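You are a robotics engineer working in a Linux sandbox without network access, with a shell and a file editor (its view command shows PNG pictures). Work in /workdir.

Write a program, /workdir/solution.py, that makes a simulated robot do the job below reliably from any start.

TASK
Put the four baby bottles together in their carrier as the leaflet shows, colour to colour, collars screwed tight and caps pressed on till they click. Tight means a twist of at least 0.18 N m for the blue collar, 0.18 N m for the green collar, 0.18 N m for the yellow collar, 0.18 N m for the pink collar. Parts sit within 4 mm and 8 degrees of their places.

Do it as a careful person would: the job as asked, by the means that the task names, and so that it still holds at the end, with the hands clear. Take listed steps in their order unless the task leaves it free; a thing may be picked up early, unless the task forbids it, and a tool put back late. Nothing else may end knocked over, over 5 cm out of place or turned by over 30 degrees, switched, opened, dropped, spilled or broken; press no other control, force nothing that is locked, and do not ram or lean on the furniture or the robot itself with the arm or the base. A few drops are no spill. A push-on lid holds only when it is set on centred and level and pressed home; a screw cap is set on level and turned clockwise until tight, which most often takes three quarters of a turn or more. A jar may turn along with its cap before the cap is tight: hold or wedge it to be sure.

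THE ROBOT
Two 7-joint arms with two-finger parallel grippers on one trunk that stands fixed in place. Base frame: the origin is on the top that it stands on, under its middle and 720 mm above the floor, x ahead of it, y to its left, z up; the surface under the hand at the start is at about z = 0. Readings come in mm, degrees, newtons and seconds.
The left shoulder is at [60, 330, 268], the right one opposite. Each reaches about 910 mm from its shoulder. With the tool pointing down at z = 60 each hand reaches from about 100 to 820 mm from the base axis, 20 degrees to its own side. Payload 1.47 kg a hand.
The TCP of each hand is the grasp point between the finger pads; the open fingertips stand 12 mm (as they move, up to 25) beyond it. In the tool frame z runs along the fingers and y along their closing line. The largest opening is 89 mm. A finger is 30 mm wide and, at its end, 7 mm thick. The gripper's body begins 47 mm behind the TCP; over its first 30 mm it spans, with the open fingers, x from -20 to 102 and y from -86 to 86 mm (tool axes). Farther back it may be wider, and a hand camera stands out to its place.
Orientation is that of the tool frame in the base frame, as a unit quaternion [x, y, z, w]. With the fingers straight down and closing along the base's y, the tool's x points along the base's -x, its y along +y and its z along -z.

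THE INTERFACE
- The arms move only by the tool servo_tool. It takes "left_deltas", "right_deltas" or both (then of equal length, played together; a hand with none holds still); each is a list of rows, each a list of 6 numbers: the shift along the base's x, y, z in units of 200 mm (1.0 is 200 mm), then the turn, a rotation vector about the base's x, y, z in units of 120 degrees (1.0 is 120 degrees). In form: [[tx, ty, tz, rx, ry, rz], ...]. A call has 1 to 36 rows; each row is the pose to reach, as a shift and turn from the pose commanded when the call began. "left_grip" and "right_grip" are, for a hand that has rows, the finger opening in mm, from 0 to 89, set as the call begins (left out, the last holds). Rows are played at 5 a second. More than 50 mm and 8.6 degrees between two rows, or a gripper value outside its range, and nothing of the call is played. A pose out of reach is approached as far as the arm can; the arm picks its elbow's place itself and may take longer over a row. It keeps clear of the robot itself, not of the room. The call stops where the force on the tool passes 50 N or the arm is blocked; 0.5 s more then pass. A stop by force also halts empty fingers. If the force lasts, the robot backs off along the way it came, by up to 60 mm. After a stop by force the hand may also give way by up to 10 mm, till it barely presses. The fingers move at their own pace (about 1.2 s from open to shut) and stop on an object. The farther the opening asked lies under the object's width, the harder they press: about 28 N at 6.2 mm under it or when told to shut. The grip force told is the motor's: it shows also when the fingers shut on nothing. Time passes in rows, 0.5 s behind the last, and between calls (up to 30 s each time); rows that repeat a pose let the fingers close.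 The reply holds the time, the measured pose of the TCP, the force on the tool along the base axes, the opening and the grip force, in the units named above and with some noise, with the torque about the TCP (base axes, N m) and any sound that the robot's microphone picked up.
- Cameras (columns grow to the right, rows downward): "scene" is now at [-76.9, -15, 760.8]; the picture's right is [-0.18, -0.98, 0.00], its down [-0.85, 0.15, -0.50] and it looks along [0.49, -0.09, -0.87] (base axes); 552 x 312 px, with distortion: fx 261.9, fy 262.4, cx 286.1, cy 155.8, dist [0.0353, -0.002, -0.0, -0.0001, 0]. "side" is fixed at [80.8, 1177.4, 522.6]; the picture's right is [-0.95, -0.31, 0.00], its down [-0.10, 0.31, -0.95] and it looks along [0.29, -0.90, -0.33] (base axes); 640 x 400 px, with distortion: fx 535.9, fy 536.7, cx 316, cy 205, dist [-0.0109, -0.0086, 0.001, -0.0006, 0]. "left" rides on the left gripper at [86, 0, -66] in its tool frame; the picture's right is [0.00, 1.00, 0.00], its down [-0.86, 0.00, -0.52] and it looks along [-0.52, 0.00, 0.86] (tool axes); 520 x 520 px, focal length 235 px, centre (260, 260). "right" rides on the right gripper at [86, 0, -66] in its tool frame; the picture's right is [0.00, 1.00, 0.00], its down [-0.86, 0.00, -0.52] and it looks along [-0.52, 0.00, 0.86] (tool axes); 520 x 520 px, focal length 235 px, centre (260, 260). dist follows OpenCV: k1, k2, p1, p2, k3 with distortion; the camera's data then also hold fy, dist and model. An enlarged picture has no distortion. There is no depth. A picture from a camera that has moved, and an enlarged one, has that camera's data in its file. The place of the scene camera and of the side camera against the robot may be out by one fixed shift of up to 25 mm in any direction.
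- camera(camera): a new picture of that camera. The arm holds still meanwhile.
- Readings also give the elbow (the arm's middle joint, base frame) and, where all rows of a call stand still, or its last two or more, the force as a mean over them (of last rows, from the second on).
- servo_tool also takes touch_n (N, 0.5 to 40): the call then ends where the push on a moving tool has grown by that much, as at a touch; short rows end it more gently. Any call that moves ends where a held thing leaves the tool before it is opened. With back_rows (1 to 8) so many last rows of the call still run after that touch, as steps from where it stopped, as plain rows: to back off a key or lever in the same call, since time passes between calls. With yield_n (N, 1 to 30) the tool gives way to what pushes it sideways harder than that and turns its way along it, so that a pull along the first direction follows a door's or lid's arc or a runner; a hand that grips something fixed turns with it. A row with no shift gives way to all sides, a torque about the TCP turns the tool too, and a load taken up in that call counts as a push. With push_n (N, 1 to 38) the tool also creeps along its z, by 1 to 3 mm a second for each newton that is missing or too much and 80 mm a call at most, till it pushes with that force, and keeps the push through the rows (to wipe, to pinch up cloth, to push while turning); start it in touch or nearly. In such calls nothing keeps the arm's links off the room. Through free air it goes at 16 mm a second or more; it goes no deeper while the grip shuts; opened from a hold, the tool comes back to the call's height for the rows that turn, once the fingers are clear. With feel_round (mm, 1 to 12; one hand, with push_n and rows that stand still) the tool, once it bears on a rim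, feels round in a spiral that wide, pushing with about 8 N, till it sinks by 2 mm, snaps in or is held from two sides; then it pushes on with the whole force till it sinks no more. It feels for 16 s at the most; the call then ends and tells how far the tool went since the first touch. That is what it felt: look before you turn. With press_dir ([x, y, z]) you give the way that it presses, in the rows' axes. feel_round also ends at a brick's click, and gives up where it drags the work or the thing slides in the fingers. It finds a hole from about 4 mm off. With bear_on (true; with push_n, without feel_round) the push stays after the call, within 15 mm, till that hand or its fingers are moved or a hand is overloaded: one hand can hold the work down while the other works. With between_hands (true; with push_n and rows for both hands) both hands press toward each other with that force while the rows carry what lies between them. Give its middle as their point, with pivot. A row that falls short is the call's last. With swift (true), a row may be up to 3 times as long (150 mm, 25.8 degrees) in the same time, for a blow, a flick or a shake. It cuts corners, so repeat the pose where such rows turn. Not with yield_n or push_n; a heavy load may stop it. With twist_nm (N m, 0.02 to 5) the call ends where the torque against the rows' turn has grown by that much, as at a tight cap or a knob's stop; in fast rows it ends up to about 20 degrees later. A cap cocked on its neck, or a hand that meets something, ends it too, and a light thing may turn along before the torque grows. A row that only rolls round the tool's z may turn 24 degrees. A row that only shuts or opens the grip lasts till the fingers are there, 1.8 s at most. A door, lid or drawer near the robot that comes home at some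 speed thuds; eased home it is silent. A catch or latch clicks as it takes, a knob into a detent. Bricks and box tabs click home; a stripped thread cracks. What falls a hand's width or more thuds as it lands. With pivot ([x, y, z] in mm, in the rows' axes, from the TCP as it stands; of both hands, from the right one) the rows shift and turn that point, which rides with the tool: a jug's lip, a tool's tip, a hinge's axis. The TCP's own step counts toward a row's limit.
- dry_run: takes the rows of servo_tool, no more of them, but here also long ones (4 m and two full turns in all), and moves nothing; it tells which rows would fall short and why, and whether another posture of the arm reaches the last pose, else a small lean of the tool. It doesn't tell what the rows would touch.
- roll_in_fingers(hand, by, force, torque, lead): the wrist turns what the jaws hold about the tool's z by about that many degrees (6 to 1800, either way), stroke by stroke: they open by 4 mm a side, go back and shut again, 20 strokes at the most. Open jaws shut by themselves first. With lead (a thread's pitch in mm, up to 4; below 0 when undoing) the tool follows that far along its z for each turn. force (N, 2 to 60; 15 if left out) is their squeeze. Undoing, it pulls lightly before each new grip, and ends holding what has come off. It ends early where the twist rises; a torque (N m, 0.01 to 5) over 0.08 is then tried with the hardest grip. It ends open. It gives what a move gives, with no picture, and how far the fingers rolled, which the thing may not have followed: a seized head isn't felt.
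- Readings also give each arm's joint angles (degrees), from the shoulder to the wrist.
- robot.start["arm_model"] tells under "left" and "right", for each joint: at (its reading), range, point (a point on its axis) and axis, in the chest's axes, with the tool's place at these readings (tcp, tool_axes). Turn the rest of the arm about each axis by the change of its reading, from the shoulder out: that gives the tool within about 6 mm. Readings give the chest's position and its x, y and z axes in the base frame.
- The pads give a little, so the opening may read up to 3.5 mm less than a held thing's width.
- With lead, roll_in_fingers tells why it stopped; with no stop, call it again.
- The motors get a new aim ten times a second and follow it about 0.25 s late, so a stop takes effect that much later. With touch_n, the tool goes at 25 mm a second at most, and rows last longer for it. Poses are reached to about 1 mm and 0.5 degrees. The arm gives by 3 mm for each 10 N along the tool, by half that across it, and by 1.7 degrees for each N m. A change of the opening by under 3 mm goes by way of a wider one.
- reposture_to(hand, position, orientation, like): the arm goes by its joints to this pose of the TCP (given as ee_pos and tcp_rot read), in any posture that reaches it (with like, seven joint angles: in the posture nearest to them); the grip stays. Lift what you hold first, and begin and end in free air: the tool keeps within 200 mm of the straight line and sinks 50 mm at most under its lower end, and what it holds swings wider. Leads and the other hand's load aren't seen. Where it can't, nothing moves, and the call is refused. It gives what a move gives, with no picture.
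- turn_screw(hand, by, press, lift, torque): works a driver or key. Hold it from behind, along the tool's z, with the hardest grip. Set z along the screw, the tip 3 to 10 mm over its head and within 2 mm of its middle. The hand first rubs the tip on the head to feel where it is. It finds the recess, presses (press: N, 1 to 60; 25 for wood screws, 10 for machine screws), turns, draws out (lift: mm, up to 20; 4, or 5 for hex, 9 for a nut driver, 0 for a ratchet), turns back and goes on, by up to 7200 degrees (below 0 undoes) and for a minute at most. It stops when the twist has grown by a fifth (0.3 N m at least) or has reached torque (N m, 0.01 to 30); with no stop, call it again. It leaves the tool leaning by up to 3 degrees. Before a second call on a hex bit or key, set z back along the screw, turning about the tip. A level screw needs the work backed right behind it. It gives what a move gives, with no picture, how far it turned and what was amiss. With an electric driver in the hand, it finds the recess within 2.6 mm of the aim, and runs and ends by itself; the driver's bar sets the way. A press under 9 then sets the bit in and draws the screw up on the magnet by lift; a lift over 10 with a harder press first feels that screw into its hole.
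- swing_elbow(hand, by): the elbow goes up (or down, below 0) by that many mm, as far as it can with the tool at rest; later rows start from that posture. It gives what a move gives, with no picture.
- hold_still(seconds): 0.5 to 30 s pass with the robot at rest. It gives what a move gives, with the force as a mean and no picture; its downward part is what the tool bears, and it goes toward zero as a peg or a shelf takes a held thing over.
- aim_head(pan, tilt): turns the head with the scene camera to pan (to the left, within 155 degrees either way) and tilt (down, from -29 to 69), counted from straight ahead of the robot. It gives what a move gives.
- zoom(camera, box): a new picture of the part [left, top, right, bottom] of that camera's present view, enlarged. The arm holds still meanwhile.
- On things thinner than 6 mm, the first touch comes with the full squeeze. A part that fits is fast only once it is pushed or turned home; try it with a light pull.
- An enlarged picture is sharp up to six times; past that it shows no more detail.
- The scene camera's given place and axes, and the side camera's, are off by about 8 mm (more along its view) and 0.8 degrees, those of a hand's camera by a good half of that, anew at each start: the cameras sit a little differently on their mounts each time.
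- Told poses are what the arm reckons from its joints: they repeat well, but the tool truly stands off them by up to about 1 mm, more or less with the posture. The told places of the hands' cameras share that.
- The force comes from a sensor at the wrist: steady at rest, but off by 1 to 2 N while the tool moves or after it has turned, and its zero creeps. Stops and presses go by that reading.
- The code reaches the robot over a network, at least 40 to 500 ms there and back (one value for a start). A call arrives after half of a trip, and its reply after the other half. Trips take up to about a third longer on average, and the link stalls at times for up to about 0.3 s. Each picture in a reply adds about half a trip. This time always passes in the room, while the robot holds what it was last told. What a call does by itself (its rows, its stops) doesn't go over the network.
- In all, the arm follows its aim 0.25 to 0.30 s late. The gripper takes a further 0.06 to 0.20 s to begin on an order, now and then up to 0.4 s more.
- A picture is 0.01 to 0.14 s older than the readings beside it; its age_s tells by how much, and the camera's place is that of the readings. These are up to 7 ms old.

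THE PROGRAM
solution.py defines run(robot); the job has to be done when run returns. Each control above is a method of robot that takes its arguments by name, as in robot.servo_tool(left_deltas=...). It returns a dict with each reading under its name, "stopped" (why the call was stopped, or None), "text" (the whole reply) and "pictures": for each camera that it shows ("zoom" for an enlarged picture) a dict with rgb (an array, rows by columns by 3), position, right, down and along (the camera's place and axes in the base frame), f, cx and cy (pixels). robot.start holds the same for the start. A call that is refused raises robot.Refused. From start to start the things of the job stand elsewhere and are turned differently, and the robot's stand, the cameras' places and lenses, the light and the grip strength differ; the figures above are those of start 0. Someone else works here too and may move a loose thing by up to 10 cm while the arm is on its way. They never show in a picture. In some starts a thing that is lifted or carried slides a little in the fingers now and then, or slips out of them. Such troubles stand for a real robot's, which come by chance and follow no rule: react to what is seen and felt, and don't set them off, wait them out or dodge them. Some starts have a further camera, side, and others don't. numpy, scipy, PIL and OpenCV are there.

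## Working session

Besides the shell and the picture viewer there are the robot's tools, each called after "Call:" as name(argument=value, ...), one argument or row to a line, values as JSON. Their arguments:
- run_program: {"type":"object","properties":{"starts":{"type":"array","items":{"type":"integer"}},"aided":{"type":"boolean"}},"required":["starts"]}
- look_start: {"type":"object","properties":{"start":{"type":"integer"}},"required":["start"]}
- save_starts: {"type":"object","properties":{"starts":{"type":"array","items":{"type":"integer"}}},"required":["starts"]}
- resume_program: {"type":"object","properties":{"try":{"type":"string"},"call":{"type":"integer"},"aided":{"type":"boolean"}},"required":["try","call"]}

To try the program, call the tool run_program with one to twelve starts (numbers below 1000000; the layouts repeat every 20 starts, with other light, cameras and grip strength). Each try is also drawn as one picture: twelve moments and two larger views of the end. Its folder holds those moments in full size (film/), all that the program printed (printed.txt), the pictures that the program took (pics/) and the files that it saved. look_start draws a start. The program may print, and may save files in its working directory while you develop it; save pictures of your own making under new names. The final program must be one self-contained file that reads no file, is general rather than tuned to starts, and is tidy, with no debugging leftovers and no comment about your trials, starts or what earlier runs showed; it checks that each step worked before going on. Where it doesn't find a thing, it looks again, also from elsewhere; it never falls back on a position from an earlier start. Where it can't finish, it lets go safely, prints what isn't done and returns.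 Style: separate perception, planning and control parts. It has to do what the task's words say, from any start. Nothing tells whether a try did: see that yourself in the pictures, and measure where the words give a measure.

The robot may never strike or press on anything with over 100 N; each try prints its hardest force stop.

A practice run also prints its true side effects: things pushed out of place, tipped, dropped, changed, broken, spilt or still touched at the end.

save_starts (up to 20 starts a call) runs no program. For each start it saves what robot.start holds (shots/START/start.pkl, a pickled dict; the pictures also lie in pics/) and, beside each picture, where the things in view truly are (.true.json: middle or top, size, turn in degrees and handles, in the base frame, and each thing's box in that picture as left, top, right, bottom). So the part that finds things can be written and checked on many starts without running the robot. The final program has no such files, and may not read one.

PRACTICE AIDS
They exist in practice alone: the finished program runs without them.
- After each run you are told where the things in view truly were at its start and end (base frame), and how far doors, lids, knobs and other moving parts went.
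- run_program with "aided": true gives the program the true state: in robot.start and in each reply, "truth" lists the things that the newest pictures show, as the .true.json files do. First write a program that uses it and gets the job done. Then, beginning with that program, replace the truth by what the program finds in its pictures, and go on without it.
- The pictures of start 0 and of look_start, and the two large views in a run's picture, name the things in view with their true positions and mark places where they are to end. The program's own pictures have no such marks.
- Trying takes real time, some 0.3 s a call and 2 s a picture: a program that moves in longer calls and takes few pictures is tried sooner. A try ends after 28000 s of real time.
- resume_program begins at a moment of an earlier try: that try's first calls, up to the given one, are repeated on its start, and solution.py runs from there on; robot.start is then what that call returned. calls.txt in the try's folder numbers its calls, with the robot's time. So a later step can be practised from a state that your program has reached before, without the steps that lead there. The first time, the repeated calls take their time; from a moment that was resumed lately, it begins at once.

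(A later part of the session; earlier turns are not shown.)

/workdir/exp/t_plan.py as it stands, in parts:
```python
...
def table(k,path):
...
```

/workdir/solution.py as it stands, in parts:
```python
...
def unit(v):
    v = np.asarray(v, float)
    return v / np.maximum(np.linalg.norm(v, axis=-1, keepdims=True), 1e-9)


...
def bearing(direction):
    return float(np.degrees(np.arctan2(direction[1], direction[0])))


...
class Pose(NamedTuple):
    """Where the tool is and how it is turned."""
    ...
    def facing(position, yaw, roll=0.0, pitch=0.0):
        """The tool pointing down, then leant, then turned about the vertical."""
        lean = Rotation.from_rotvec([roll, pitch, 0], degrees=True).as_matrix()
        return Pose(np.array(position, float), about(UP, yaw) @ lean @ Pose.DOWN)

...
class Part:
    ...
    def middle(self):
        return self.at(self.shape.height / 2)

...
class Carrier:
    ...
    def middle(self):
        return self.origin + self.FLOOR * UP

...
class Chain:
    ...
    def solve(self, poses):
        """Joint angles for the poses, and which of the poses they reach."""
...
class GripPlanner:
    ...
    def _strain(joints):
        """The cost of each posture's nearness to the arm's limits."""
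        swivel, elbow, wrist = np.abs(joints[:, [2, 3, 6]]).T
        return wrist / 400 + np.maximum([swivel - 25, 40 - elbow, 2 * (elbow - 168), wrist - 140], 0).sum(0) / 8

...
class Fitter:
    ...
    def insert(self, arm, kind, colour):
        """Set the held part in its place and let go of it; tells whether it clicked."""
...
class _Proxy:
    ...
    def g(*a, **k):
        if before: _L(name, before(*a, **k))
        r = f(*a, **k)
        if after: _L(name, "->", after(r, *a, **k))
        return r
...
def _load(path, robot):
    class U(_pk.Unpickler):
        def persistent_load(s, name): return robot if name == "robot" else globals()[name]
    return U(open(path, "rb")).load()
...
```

View /workdir/view/a.png

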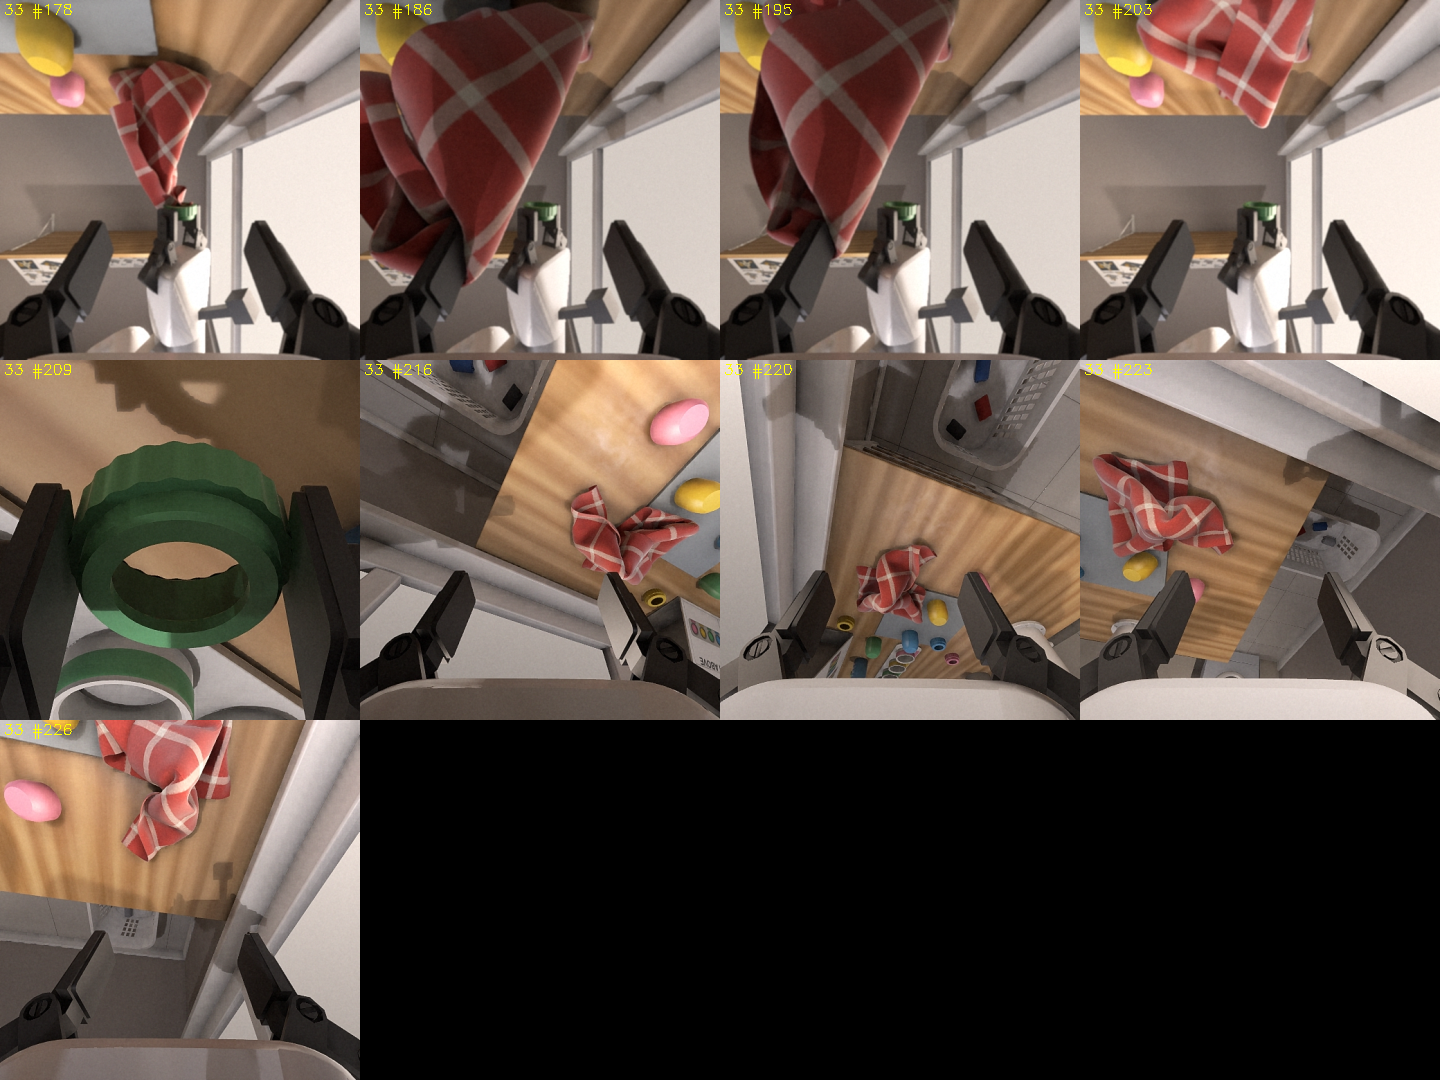

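```bash
cd /workdir && cat exp/pl11.py | head -40; grep -n "def facing" -A22 src/a_models.py; grep -n "def gripper_boxes" -A22 src/a_models.py; grep -n "class Trunk" -A32 src/a_models.py; grep -n "def fixtures" -A10 src/a_models.py; grep -n "def shows_cloth_aloft" -A6 exp/src_twohand/b_fit.py
```

```text
import sys; sys.path.insert(0,'/workdir')
import os; os.chdir('/tmp')
import importlib.util, numpy as np, time, glob
spec=importlib.util.spec_from_file_location('solution','/workdir/solution.py'); S=importlib.util.module_from_spec(spec); sys.modules['solution']=S; spec.loader.exec_module(S)
for path in ('020_start33/state_141','020_start24/state_137'):
    f=S._load(f'/workdir/runs/{path}.pkl',None); arm=f.mover.arms['right']
    for pose in (arm.pose, S.Pose.facing([560,-550,50],120)):
        print(path, pose.position, pose.attitude)
        for top,hold in list(f.planner.meetings('right',pose,arm.grip.held))[:4]:
            print('  ',top.position,top.attitude,hold.position,hold.attitude,f.planner.chains['left'].solve([hold])[0].round(),f.planner.chains['right'].solve([top])[0][0,6].round())
75:    def facing(position, yaw, roll=0.0, pitch=0.0):
76-        """The tool pointing down, then leant, then turned about the vertical."""
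77-        lean = Rotation.from_rotvec([roll, pitch, 0], degrees=True).as_matrix()
78-        return Pose(np.array(position, float), about(UP, yaw) @ lean @ Pose.DOWN)
79-
80-    @property
81-    def attitude(self):
82-        """The yaw, roll and pitch that facing takes."""
83-        upright = self.rotation @ self.DOWN
84-        turn = swing(upright[:, 2], UP) @ upright
85-        roll, pitch, _ = Rotation.from_matrix(turn.T @ upright).as_rotvec(degrees=True)
86-        return np.array([bearing(turn[:, 0]), roll, pitch])
87-
88-    def raised(self, height):
89-        return Pose(self.position + height * UP, self.rotation)
90-
91-    def backed(self, distance):
92-        return Pose(self.position - distance * self.rotation[:, 2], self.rotation)
93-
94-    def apart(self, other):
95-        """The distance and the angle to another pose."""
96-        turn = Rotation.from_matrix(other.rotation @ self.rotation.T).magnitude()
97-        return np.array([np.linalg.norm(other.position - self.position), np.degrees(turn)])
514:def gripper_boxes(opening):
515-    """The hand as boxes (low corner, high corner) in the tool frame."""
516-    pad, tip = opening / 2, finger_reach(opening)
517-    elbow = 66 + 0.23 * opening
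518-    finger = [((-15, pad, tip - 10), (15, pad + 7, tip)),
519-              ((-15, pad, tip - 38), (15, pad + 13.5, tip - 10)),
520-              ((-17, pad + 2, tip - 56), (17, pad + 21, tip - 38)),
521-              ((-19, 15, tip - 66), (19, (pad + 21 + elbow) / 2, tip - 52)),
522-              ((-19, 15, tip - 96), (19, elbow, tip - 66))]
523-    mirrored = [((lo[0], -hi[1], lo[2]), (hi[0], -lo[1], hi[2])) for lo, hi in finger]
524-    body = [((-22, -50, -75), (22, 50, -47)), ((-37, -50, -150), (37, 50, -75)),
525-            ((-56, -30, -122), (-37, 30, -83)), ((37, -24, -135), (108, 24, -62))]
526-    return np.array(finger + mirrored + body, float)
527-
418:class Trunk:
419-    """What one hand must avoid of the robot: the head's post, both arms' columns, the other arm's shoulder."""
420-    hand: str
421-
422-    COLUMNS = np.array([[60.0, 330.0], [60.0, -330.0]])
423-    middle, size = np.zeros(3), np.inf
424-
425-    @staticmethod
426-    def post_distance(points):
427-        return np.minimum(box_distance(points, (-110, -45, -50), (65, 45, 135)),
428-                          box_distance(points, (-140, -22, -50), (25, 22, 900)))
429-
430-    def distance(self, points):
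431-        columns = np.linalg.norm(points[:, None, :2] - self.COLUMNS, axis=2)
432-        shoulder = np.maximum(columns[:, 1 - HANDS.index(self.hand)] - 135, 170 - points[:, 2])
433-        return np.min([self.post_distance(points), columns.min(1) - 62, shoulder], axis=0)
434-
435-
436-@dataclass
437-class Table:
438-    """What is known to be on the table."""
439-    carrier: Carrier = None
440-    leaflet: Leaflet = None
441-    ground: "Ground" = None
442-    loose: list = field(default_factory=list)
443-    stacks: dict = field(default_factory=lambda: {colour: [] for colour in COLOURS})
444-    done: set = field(default_factory=set)
445-
446-    SEATS = {"bottle": 0.0, "teat": 103.0, "collar": 104.0, "cap": 111.5}
447-    HOME = {"bottle": 0.0, "teat": 103.0, "collar": 97.5, "cap": 110.0}
448-
449-    @staticmethod
450-    def sort(kind, colour):
460:    def fixtures(self, hand):
461-        return [Trunk(hand)] + ([self.leaflet] if self.leaflet else [])
462-
463-    def missing(self):
464-        """The sorts of the parts whose places are not known."""
465-        sorts = [self.sort(kind, colour) for kind in KINDS for colour in COLOURS]
466-        for part in self.parts():
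467-            sorts.remove((part.kind, part.colour))
468-        return sorts
469-
470-    def seat(self, kind, colour):
144:    def shows_cloth_aloft(self):
145-        """Whether there is cloth about as high as the camera, or higher."""
146-        pixels = np.argwhere(self.cloth.T) - self.centre
147-        rays = unit(np.c_[pixels, np.full(len(pixels), self.focal)]) @ self.axes.T
148-        return (rays[:, 2] > -0.15).sum() > 0.001 * self.cloth.size
149-
150-
```

```bash
cd /workdir && cat > exp/pl12.py <<'EOF'
import sys; sys.path.insert(0,'/workdir')
import os; os.chdir('/tmp')
import importlib.util, numpy as np
spec=importlib.util.spec_from_file_location('solution','/workdir/solution.py'); S=importlib.util.module_from_spec(spec); sys.modules['solution']=S; spec.loader.exec_module(S)
f=S._load('/workdir/runs/020_start33/state_141.pkl',None)
ch=f.planner.chains['left']; print(np.degrees(ch.low),np.degrees(ch.high))
d=S.unit(np.array([535,-447,0])-ch.base); az=S.bearing(d)
for z in (135,40):
  for name,flip,pitch in (('below',0,-60),('top',180,60),('top',180,70),('top',180,50)):
    for turn in (-45,-35,-25,-15,0,15,25,35,45):
        rs=np.arange(700,940,10); P=[S.Pose.facing(ch.base+r*d+z*S.UP,az+turn+flip,0,pitch) for r in rs]
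        j,ok=ch.solve(P); st=f.planner._strain(j); g=ok&(st<3)
        print(z,name,pitch,turn,rs[ok].max() if ok.any() else '-',rs[g].max() if g.any() else '-', j[ok][-1].round() if ok.any() else '')
for p in f.table.loose: print(p.name,p.middle.round())
EOF
python exp/pl12.py | awk '$1!=135 || $2!="top" || $3==60'
```

```text
[-169. -110. -169.    3. -169.  -89. -169.] [169. 112. 169. 175. 169. 172. 169.]
135 below -60 -45 850 850 [ 45.  83.  27.  22.  34.  48. 100.]
135 below -60 -35 870 870 [ 49.  82.  19.  24.  41.  37. 106.]
135 below -60 -25 880 880 [ 49.  78.  23.  35.  35.  21. 113.]
135 below -60 -15 890 890 [ 52.  80.  21.  33.  19.  12. 134.]
135 below -60 0 890 820 [ 62.  79.  -6.  38.  17.   4. 169.]
135 below -60 15 890 890 [  65.   80.  -21.   33.  -19.   12. -134.]
135 below -60 25 880 880 [  68.   78.  -23.   35.  -34.   21. -113.]
135 below -60 35 870 870 [  68.   82.  -19.   24.  -40.   37. -106.]
135 below -60 45 850 850 [  72.   83.  -27.   22.  -33.   48. -100.]
135 top 60 -45 850 850 [ 45.  83.  27.  22.  33.  48. -80.]
135 top 60 -35 870 870 [ 49.  82.  19.  24.  40.  37. -74.]
135 top 60 -25 880 880 [ 49.  78.  23.  35.  34.  21. -67.]
135 top 60 -15 890 890 [ 52.  80.  21.  33.  19.  12. -46.]
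135 top 60 0 890 890 [59. 78. -0. 39.  0.  3. -0.]
135 top 60 15 890 890 [ 65.  80. -21.  33. -19.  12.  46.]
135 top 60 25 880 880 [ 68.  78. -23.  35. -34.  21.  67.]
135 top 60 35 870 870 [ 68.  82. -19.  24. -40.  37.  74.]
135 top 60 45 850 850 [ 72.  83. -27.  22. -33.  48.  80.]
40 below -60 -45 830 830 [43. 82. 21. 38. 51. 40. 83.]
40 below -60 -35 850 850 [45. 83. 27. 38. 45. 27. 90.]
40 below -60 -25 870 870 [ 49.  90.  31.  28.  30.  18. 107.]
40 below -60 -15 870 870 [ 48.  87.  35.  39.  13.   2. 126.]
40 below -60 0 870 - [ 60.  86.   0.  40.  12.  -6. 168.]
40 below -60 15 870 870 [  70.   87.  -35.   39.  -13.    2. -126.]
40 below -60 25 870 870 [  68.   90.  -32.   28.  -30.   18. -107.]
40 below -60 35 850 850 [ 73.  83. -27.  38. -45.  27. -90.]
40 below -60 45 830 830 [ 74.  82. -21.  38. -51.  40. -83.]
40 top 60 -45 830 830 [ 43.  82.  21.  38.  51.  40. -97.]
40 top 60 -35 850 850 [ 45.  83.  27.  38.  45.  27. -90.]
40 top 60 -25 870 870 [ 49.  90.  31.  28.  30.  18. -73.]
40 top 60 -15 870 870 [ 48.  87.  35.  39.  13.   2. -54.]
40 top 60 0 870 870 [59. 86. -0. 40.  0. -6. -0.]
40 top 60 15 870 870 [ 70.  87. -35.  39. -13.   2.  54.]
40 top 60 25 870 870 [ 68.  90. -32.  28. -30.  18.  73.]
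40 top 60 35 850 850 [ 73.  83. -27.  38. -45.  27.  90.]
40 top 60 45 830 830 [ 74.  82. -21.  38. -51.  40.  97.]
40 top 70 -45 840 830 [  44.   93.   28.   21.   52.   45. -101.]
40 top 70 -35 860 860 [  46.   91.   32.   26.   54.   31. -102.]
40 top 70 -25 870 760 [ 43.  93.  55.  34.  33.  11. -98.]
40 top 70 -15 870 - [ 41.  98.  64.  40.  -7.  -6. -65.]
40 top 70 0 870 870 [ 59.  99.  -0.  23.   0. -12.   0.]
40 top 70 15 870 - [ 76.  98. -64.  40.   7.  -6.  65.]
40 top 70 25 870 760 [ 74.  93. -55.  34. -33.  11.  98.]
40 top 70 35 860 860 [ 71.  91. -32.  26. -54.  31. 102.]
40 top 70 45 840 830 [ 73.  93. -28.  21. -52.  45. 101.]
40 top 50 -45 830 830 [ 47.  85.  16.  28.  37.  45. -80.]
40 top 50 -35 850 850 [ 50.  89.  20.  22.  27.  37. -67.]
40 top 50 -25 860 860 [ 51.  84.  19.  32.  25.  24. -57.]
40 top 50 -15 870 870 [ 54.  89.  15.  26.  14.  19. -37.]
40 top 50 0 870 870 [59. 84. -0. 35.  0. 10. -0.]
40 top 50 15 870 870 [ 63.  89. -15.  26. -13.  19.  37.]
40 top 50 25 860 860 [ 67.  84. -19.  32. -25.  24.  57.]
40 top 50 35 850 850 [ 68.  89. -20.  22. -27.  37.  67.]
40 top 50 45 830 830 [ 70.  85. -16.  28. -37.  45.  80.]
blue cap [ 386. -214.   31.]
blue collar [ 287. -207.   19.]
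blue bottle [488.  24.  57.]
green cap [ 477. -128.   23.]
green bottle [438. 399.  65.]
yellow collar [ 581. -206.   10.]
yellow cap [ 369. -364.   29.]
yellow bottle [631. 323.  56.]
pink collar [ 188. -121.   11.]
pink cap [ 322. -473.   23.]
pink bottle [365. 419.  65.]
teat [186. 369.  22.]
teat [366. 341.  26.]
teat [282. 418.  24.]
teat [486. 324.  26.]
```

```bash
cd /workdir && ./lg 019_start39 88 160 150 | grep -E "fold|push_n|trace|_find|search" ; ./pv 019_start39 81 83 85 88 106 108 110 112 127 129 131 133 148 150 152 154
```

```text
#90 [124] trace_towel -> 4 views, middle [ 526.8 -649.4 0. ] cells 1678 touching []
#90 [124] _find -> 24 views, gone [] [0.88, 0.82, 0.6, 0.87, 0.83, 0.7, 0.82, 0.9, 0.64, 0.87, 0.68, 0.73, 0.74, 0.66, 0.61]
#90 [124] fold [ 556. -512. 0.] [-10.4 -48.9 0. ]
#90 [124] fold -> right [ 556. -524. 24.2] [158.6 0. 0. ]
#97 [147] r 8 {push_n: 7, right_grip: 0.0} [ 557.2 -525.2 25.8] [159. 0. 0.] F [-1.9, 0.6, 7.1] Mz -0.01 w 2.8
#114 [170] trace_towel -> 4 views, middle [ 531.1 -652. 0. ] cells 1723 touching []
#114 [170] _find -> 4 views, gone []
#114 [170] fold [ 592. -536. 0.] [-24.9 -43.3 0. ]
#114 [170] fold -> right [ 588. -544. 24.2] [127.9 0. 0. ]
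#118 [182] r 8 {push_n: 7, right_grip: 0.0} [ 590. -543.8 73.8] [128. -0. 0.] F [0.6, 1.4, 7.3] Mz -0.02 w 2.4
#135 [205] trace_towel -> 4 views, middle [ 536.6 -644.6 0. ] cells 1850 touching []
#135 [205] _find -> 4 views, gone []
#135 [205] fold [ 604. -516. 0.] [-25. -43.3 0. ]
#135 [205] fold -> right [ 596. -524. 24.2] [100.1 0. 0. ]
#139 [219] r 8 {push_n: 7, right_grip: 0.0} [ 596.9 -525.1 43.7] [100. 0. 0.] F [-0.4, 0.4, 5.7] Mz -0.01 w 3.2
#156 [242] trace_towel -> 4 views, middle [ 534.9 -655.8 0. ] cells 1734 touching []
#156 [242] _find -> 4 views, gone []
```

View /workdir/view/a.png

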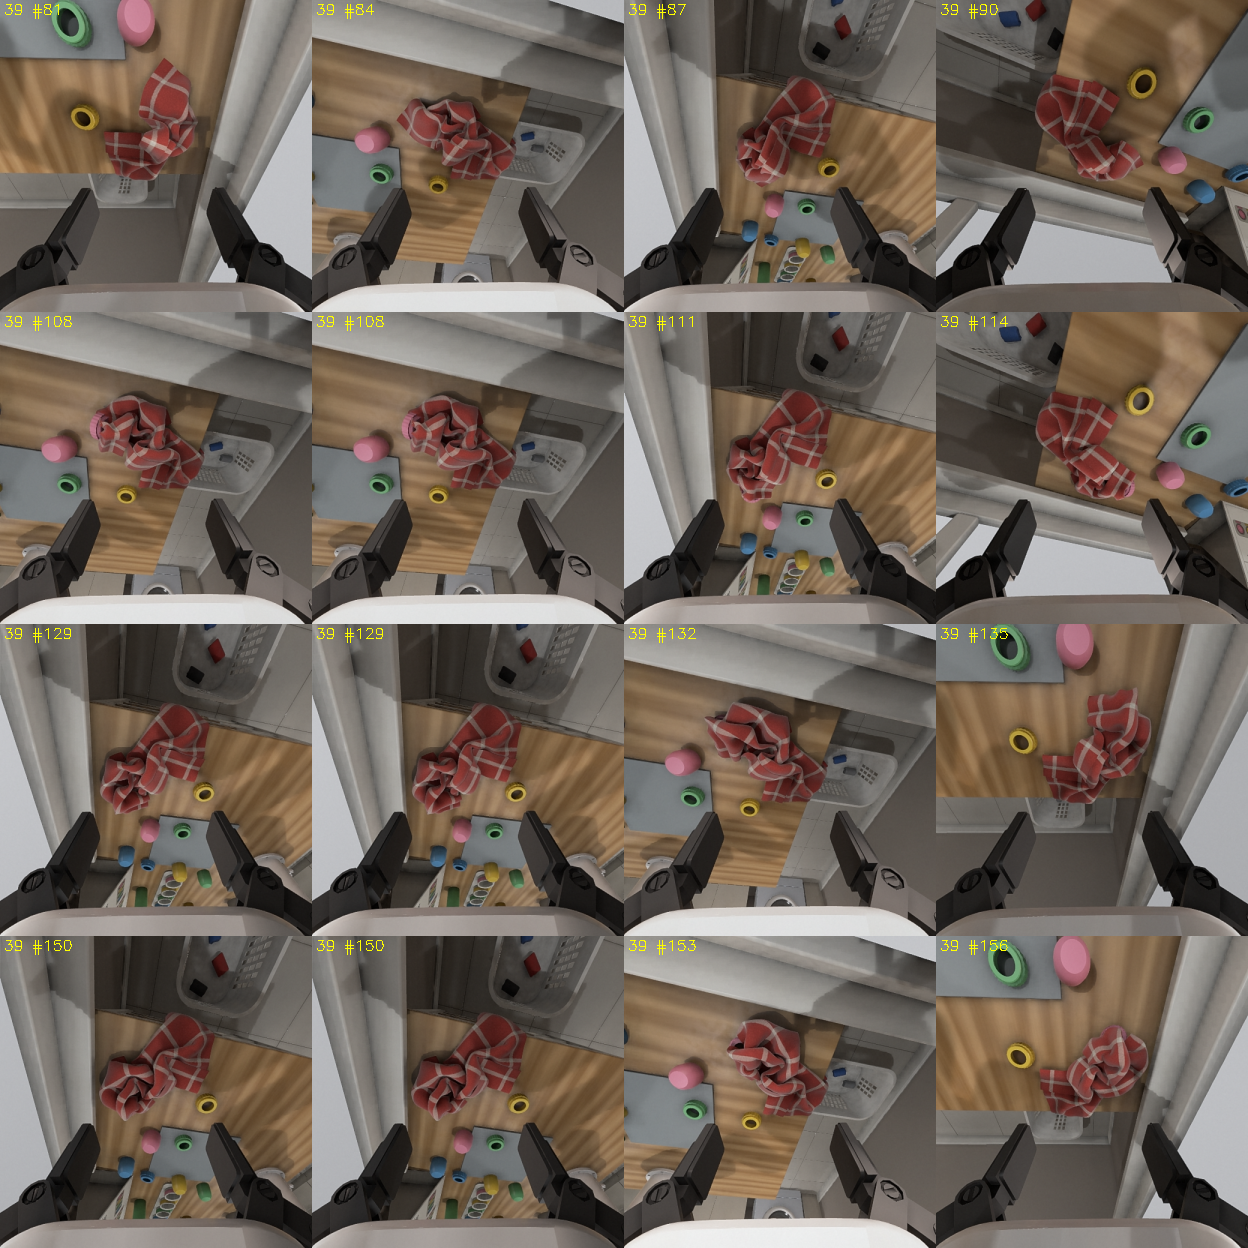

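```bash
cd /workdir && sed -n 1,30p src/a_models.py && sed -n 405,417p src/a_models.py && sed -n 470,513p src/a_models.py && cat exp/ed.py && grep -n "FOLD\|PINCH" src/*.py
```

```text
"""Assemble four baby bottles in their carrier: bottles, teats, collars, caps.

Sections: models of the things, perception, planning, control, the job.
Lengths are in mm, angles in degrees, places in the robot's base frame.
"""
from collections import Counter
from contextlib import suppress
from dataclasses import dataclass, field, replace
from functools import cache, cached_property
from itertools import chain as in_turn, groupby, islice, product
from typing import NamedTuple

import cv2
import numpy as np
from scipy import ndimage
from scipy.linalg import block_diag
from scipy.spatial.transform import Rotation

# ======================================================================================
# Models of the things
# ======================================================================================

UP = np.array([0.0, 0.0, 1.0])
HANDS = ("left", "right")
KINDS = ("bottle", "teat", "collar", "cap")
COLOURS = ("blue", "green", "yellow", "pink")
PAINTS = COLOURS + ("amber",)
GLASS, HOLE, UNPAINTED = len(PAINTS), len(PAINTS) + 1, -1


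    def distance(self, points):
        local = (points - self.origin) @ self.frame
        block = box_distance(local, (0, -self.HALF_WIDTH, -50), (400, self.HALF_WIDTH, 280))
        board = np.maximum(block, local @ np.cross(self.SLOPE, [0, 1, 0]))
        return np.min([board] + [box_distance(local, *box) for box in self.BOXES], axis=0)

    def edges(self, eye, spacing):
        corners = np.outer([-1, 1], [0, self.HALF_WIDTH, 0])
        lines = [Edges.line(*corners, 2 * spacing)] + [Edges.line(c, c + 250 * self.SLOPE, 2 * spacing) for c in corners]
        return Edges.join(lines).moved(self.frame, self.origin)


@dataclass
    def seat(self, kind, colour):
        """The part as it stands when it has just been set in its place."""
        stack = self.stacks[colour]
        foot = stack[0].origin if stack else self.carrier.well(colour)
        return Part(*self.sort(kind, colour), foot + self.SEATS[kind] * UP)

    def settle(self, kind, colour):
        """Note that the part is right home."""
        stack = self.stacks[colour]
        stack[-1] = replace(stack[-1], origin=stack[0].origin + self.HOME[kind] * UP)
        self.done.add((kind, colour))

    def unseat(self, colour):
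        """Note that the top part of that stack is no longer there."""
        self.done.discard((self.stacks[colour].pop().kind, colour))

    def move_carrier(self, carrier):
        """Take over a new place of the carrier, with all that stands in it."""
        rotation = carrier.frame @ self.carrier.frame.T
        shift = carrier.origin - rotation @ self.carrier.origin
        self.stacks = {colour: [part.moved(rotation, shift) for part in stack] for colour, stack in self.stacks.items()}
        self.carrier = carrier


def blocked(points, eye, bodies):
    """Which of the points the bodies hide from eye."""
    hidden = np.zeros(len(points), bool)
    sight, reach = unit(eye - points), np.linalg.norm(eye - points, axis=1)
    for body in bodies:
        nearest = ((body.middle - points) * sight).sum(1)
        passing = np.linalg.norm(points + nearest[:, None] * sight - body.middle, axis=1)
        ask = (passing < body.size) & (nearest > -body.size) & ~hidden
        if ask.any():
            start = np.maximum(nearest[ask] - body.size, 2.0)
            along = np.minimum(start[:, None] + np.linspace(0, min(2 * body.size, 130), 28), reach[ask, None])
            hidden[ask] = body.contains(points[ask, None] + along[..., None] * sight[ask, None]).any(1)
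    return hidden


def finger_reach(opening):
    """How far the fingertips stand beyond the TCP: they swing forward as they close."""
    return 12 + np.sqrt(55 ** 2 - (35.465 - (88.9 - opening) / 2) ** 2) - 42.04


def sub(p, old, new, n=1):
    t=open(p).read(); assert t.count(old)>=1, (p, old[:60]); open(p,'w').write(t.replace(old,new,n))
def between(p,a,b):
    t=open(p).read(); i=t.index(a); return t[i:t.index(b,i)]
A,B,C,D,P,F,G=('/workdir/src/'+n+'.py' for n in 'a_models b_fit c_find d_find e_plan f_control g_job'.split())
src/e_plan.py:151:PINCH, FOLD = 36, 90.0
src/e_plan.py:281:            tcp = spot + finger_reach(PINCH) * UP
src/e_plan.py:283:                poses, costs = self._turns(hand, [tcp, tcp + FOLD * UP, tcp + shift + FOLD / 2 * UP], PINCH, self.table.things())
src/g_job.py:364:        if self.mover.travel(arm, pose.raised(FOLD), PINCH, then=[pose]):
src/g_job.py:369:            arm.follow([pose.raised(FOLD), over.raised(FOLD)])
src/g_job.py:370:            arm.feel(over.raised(FOLD / 2), 3)
src/g_job.py:371:            arm.set_opening(PINCH + 10)
src/g_job.py:372:            arm.follow([over.raised(FOLD + 40)])
```

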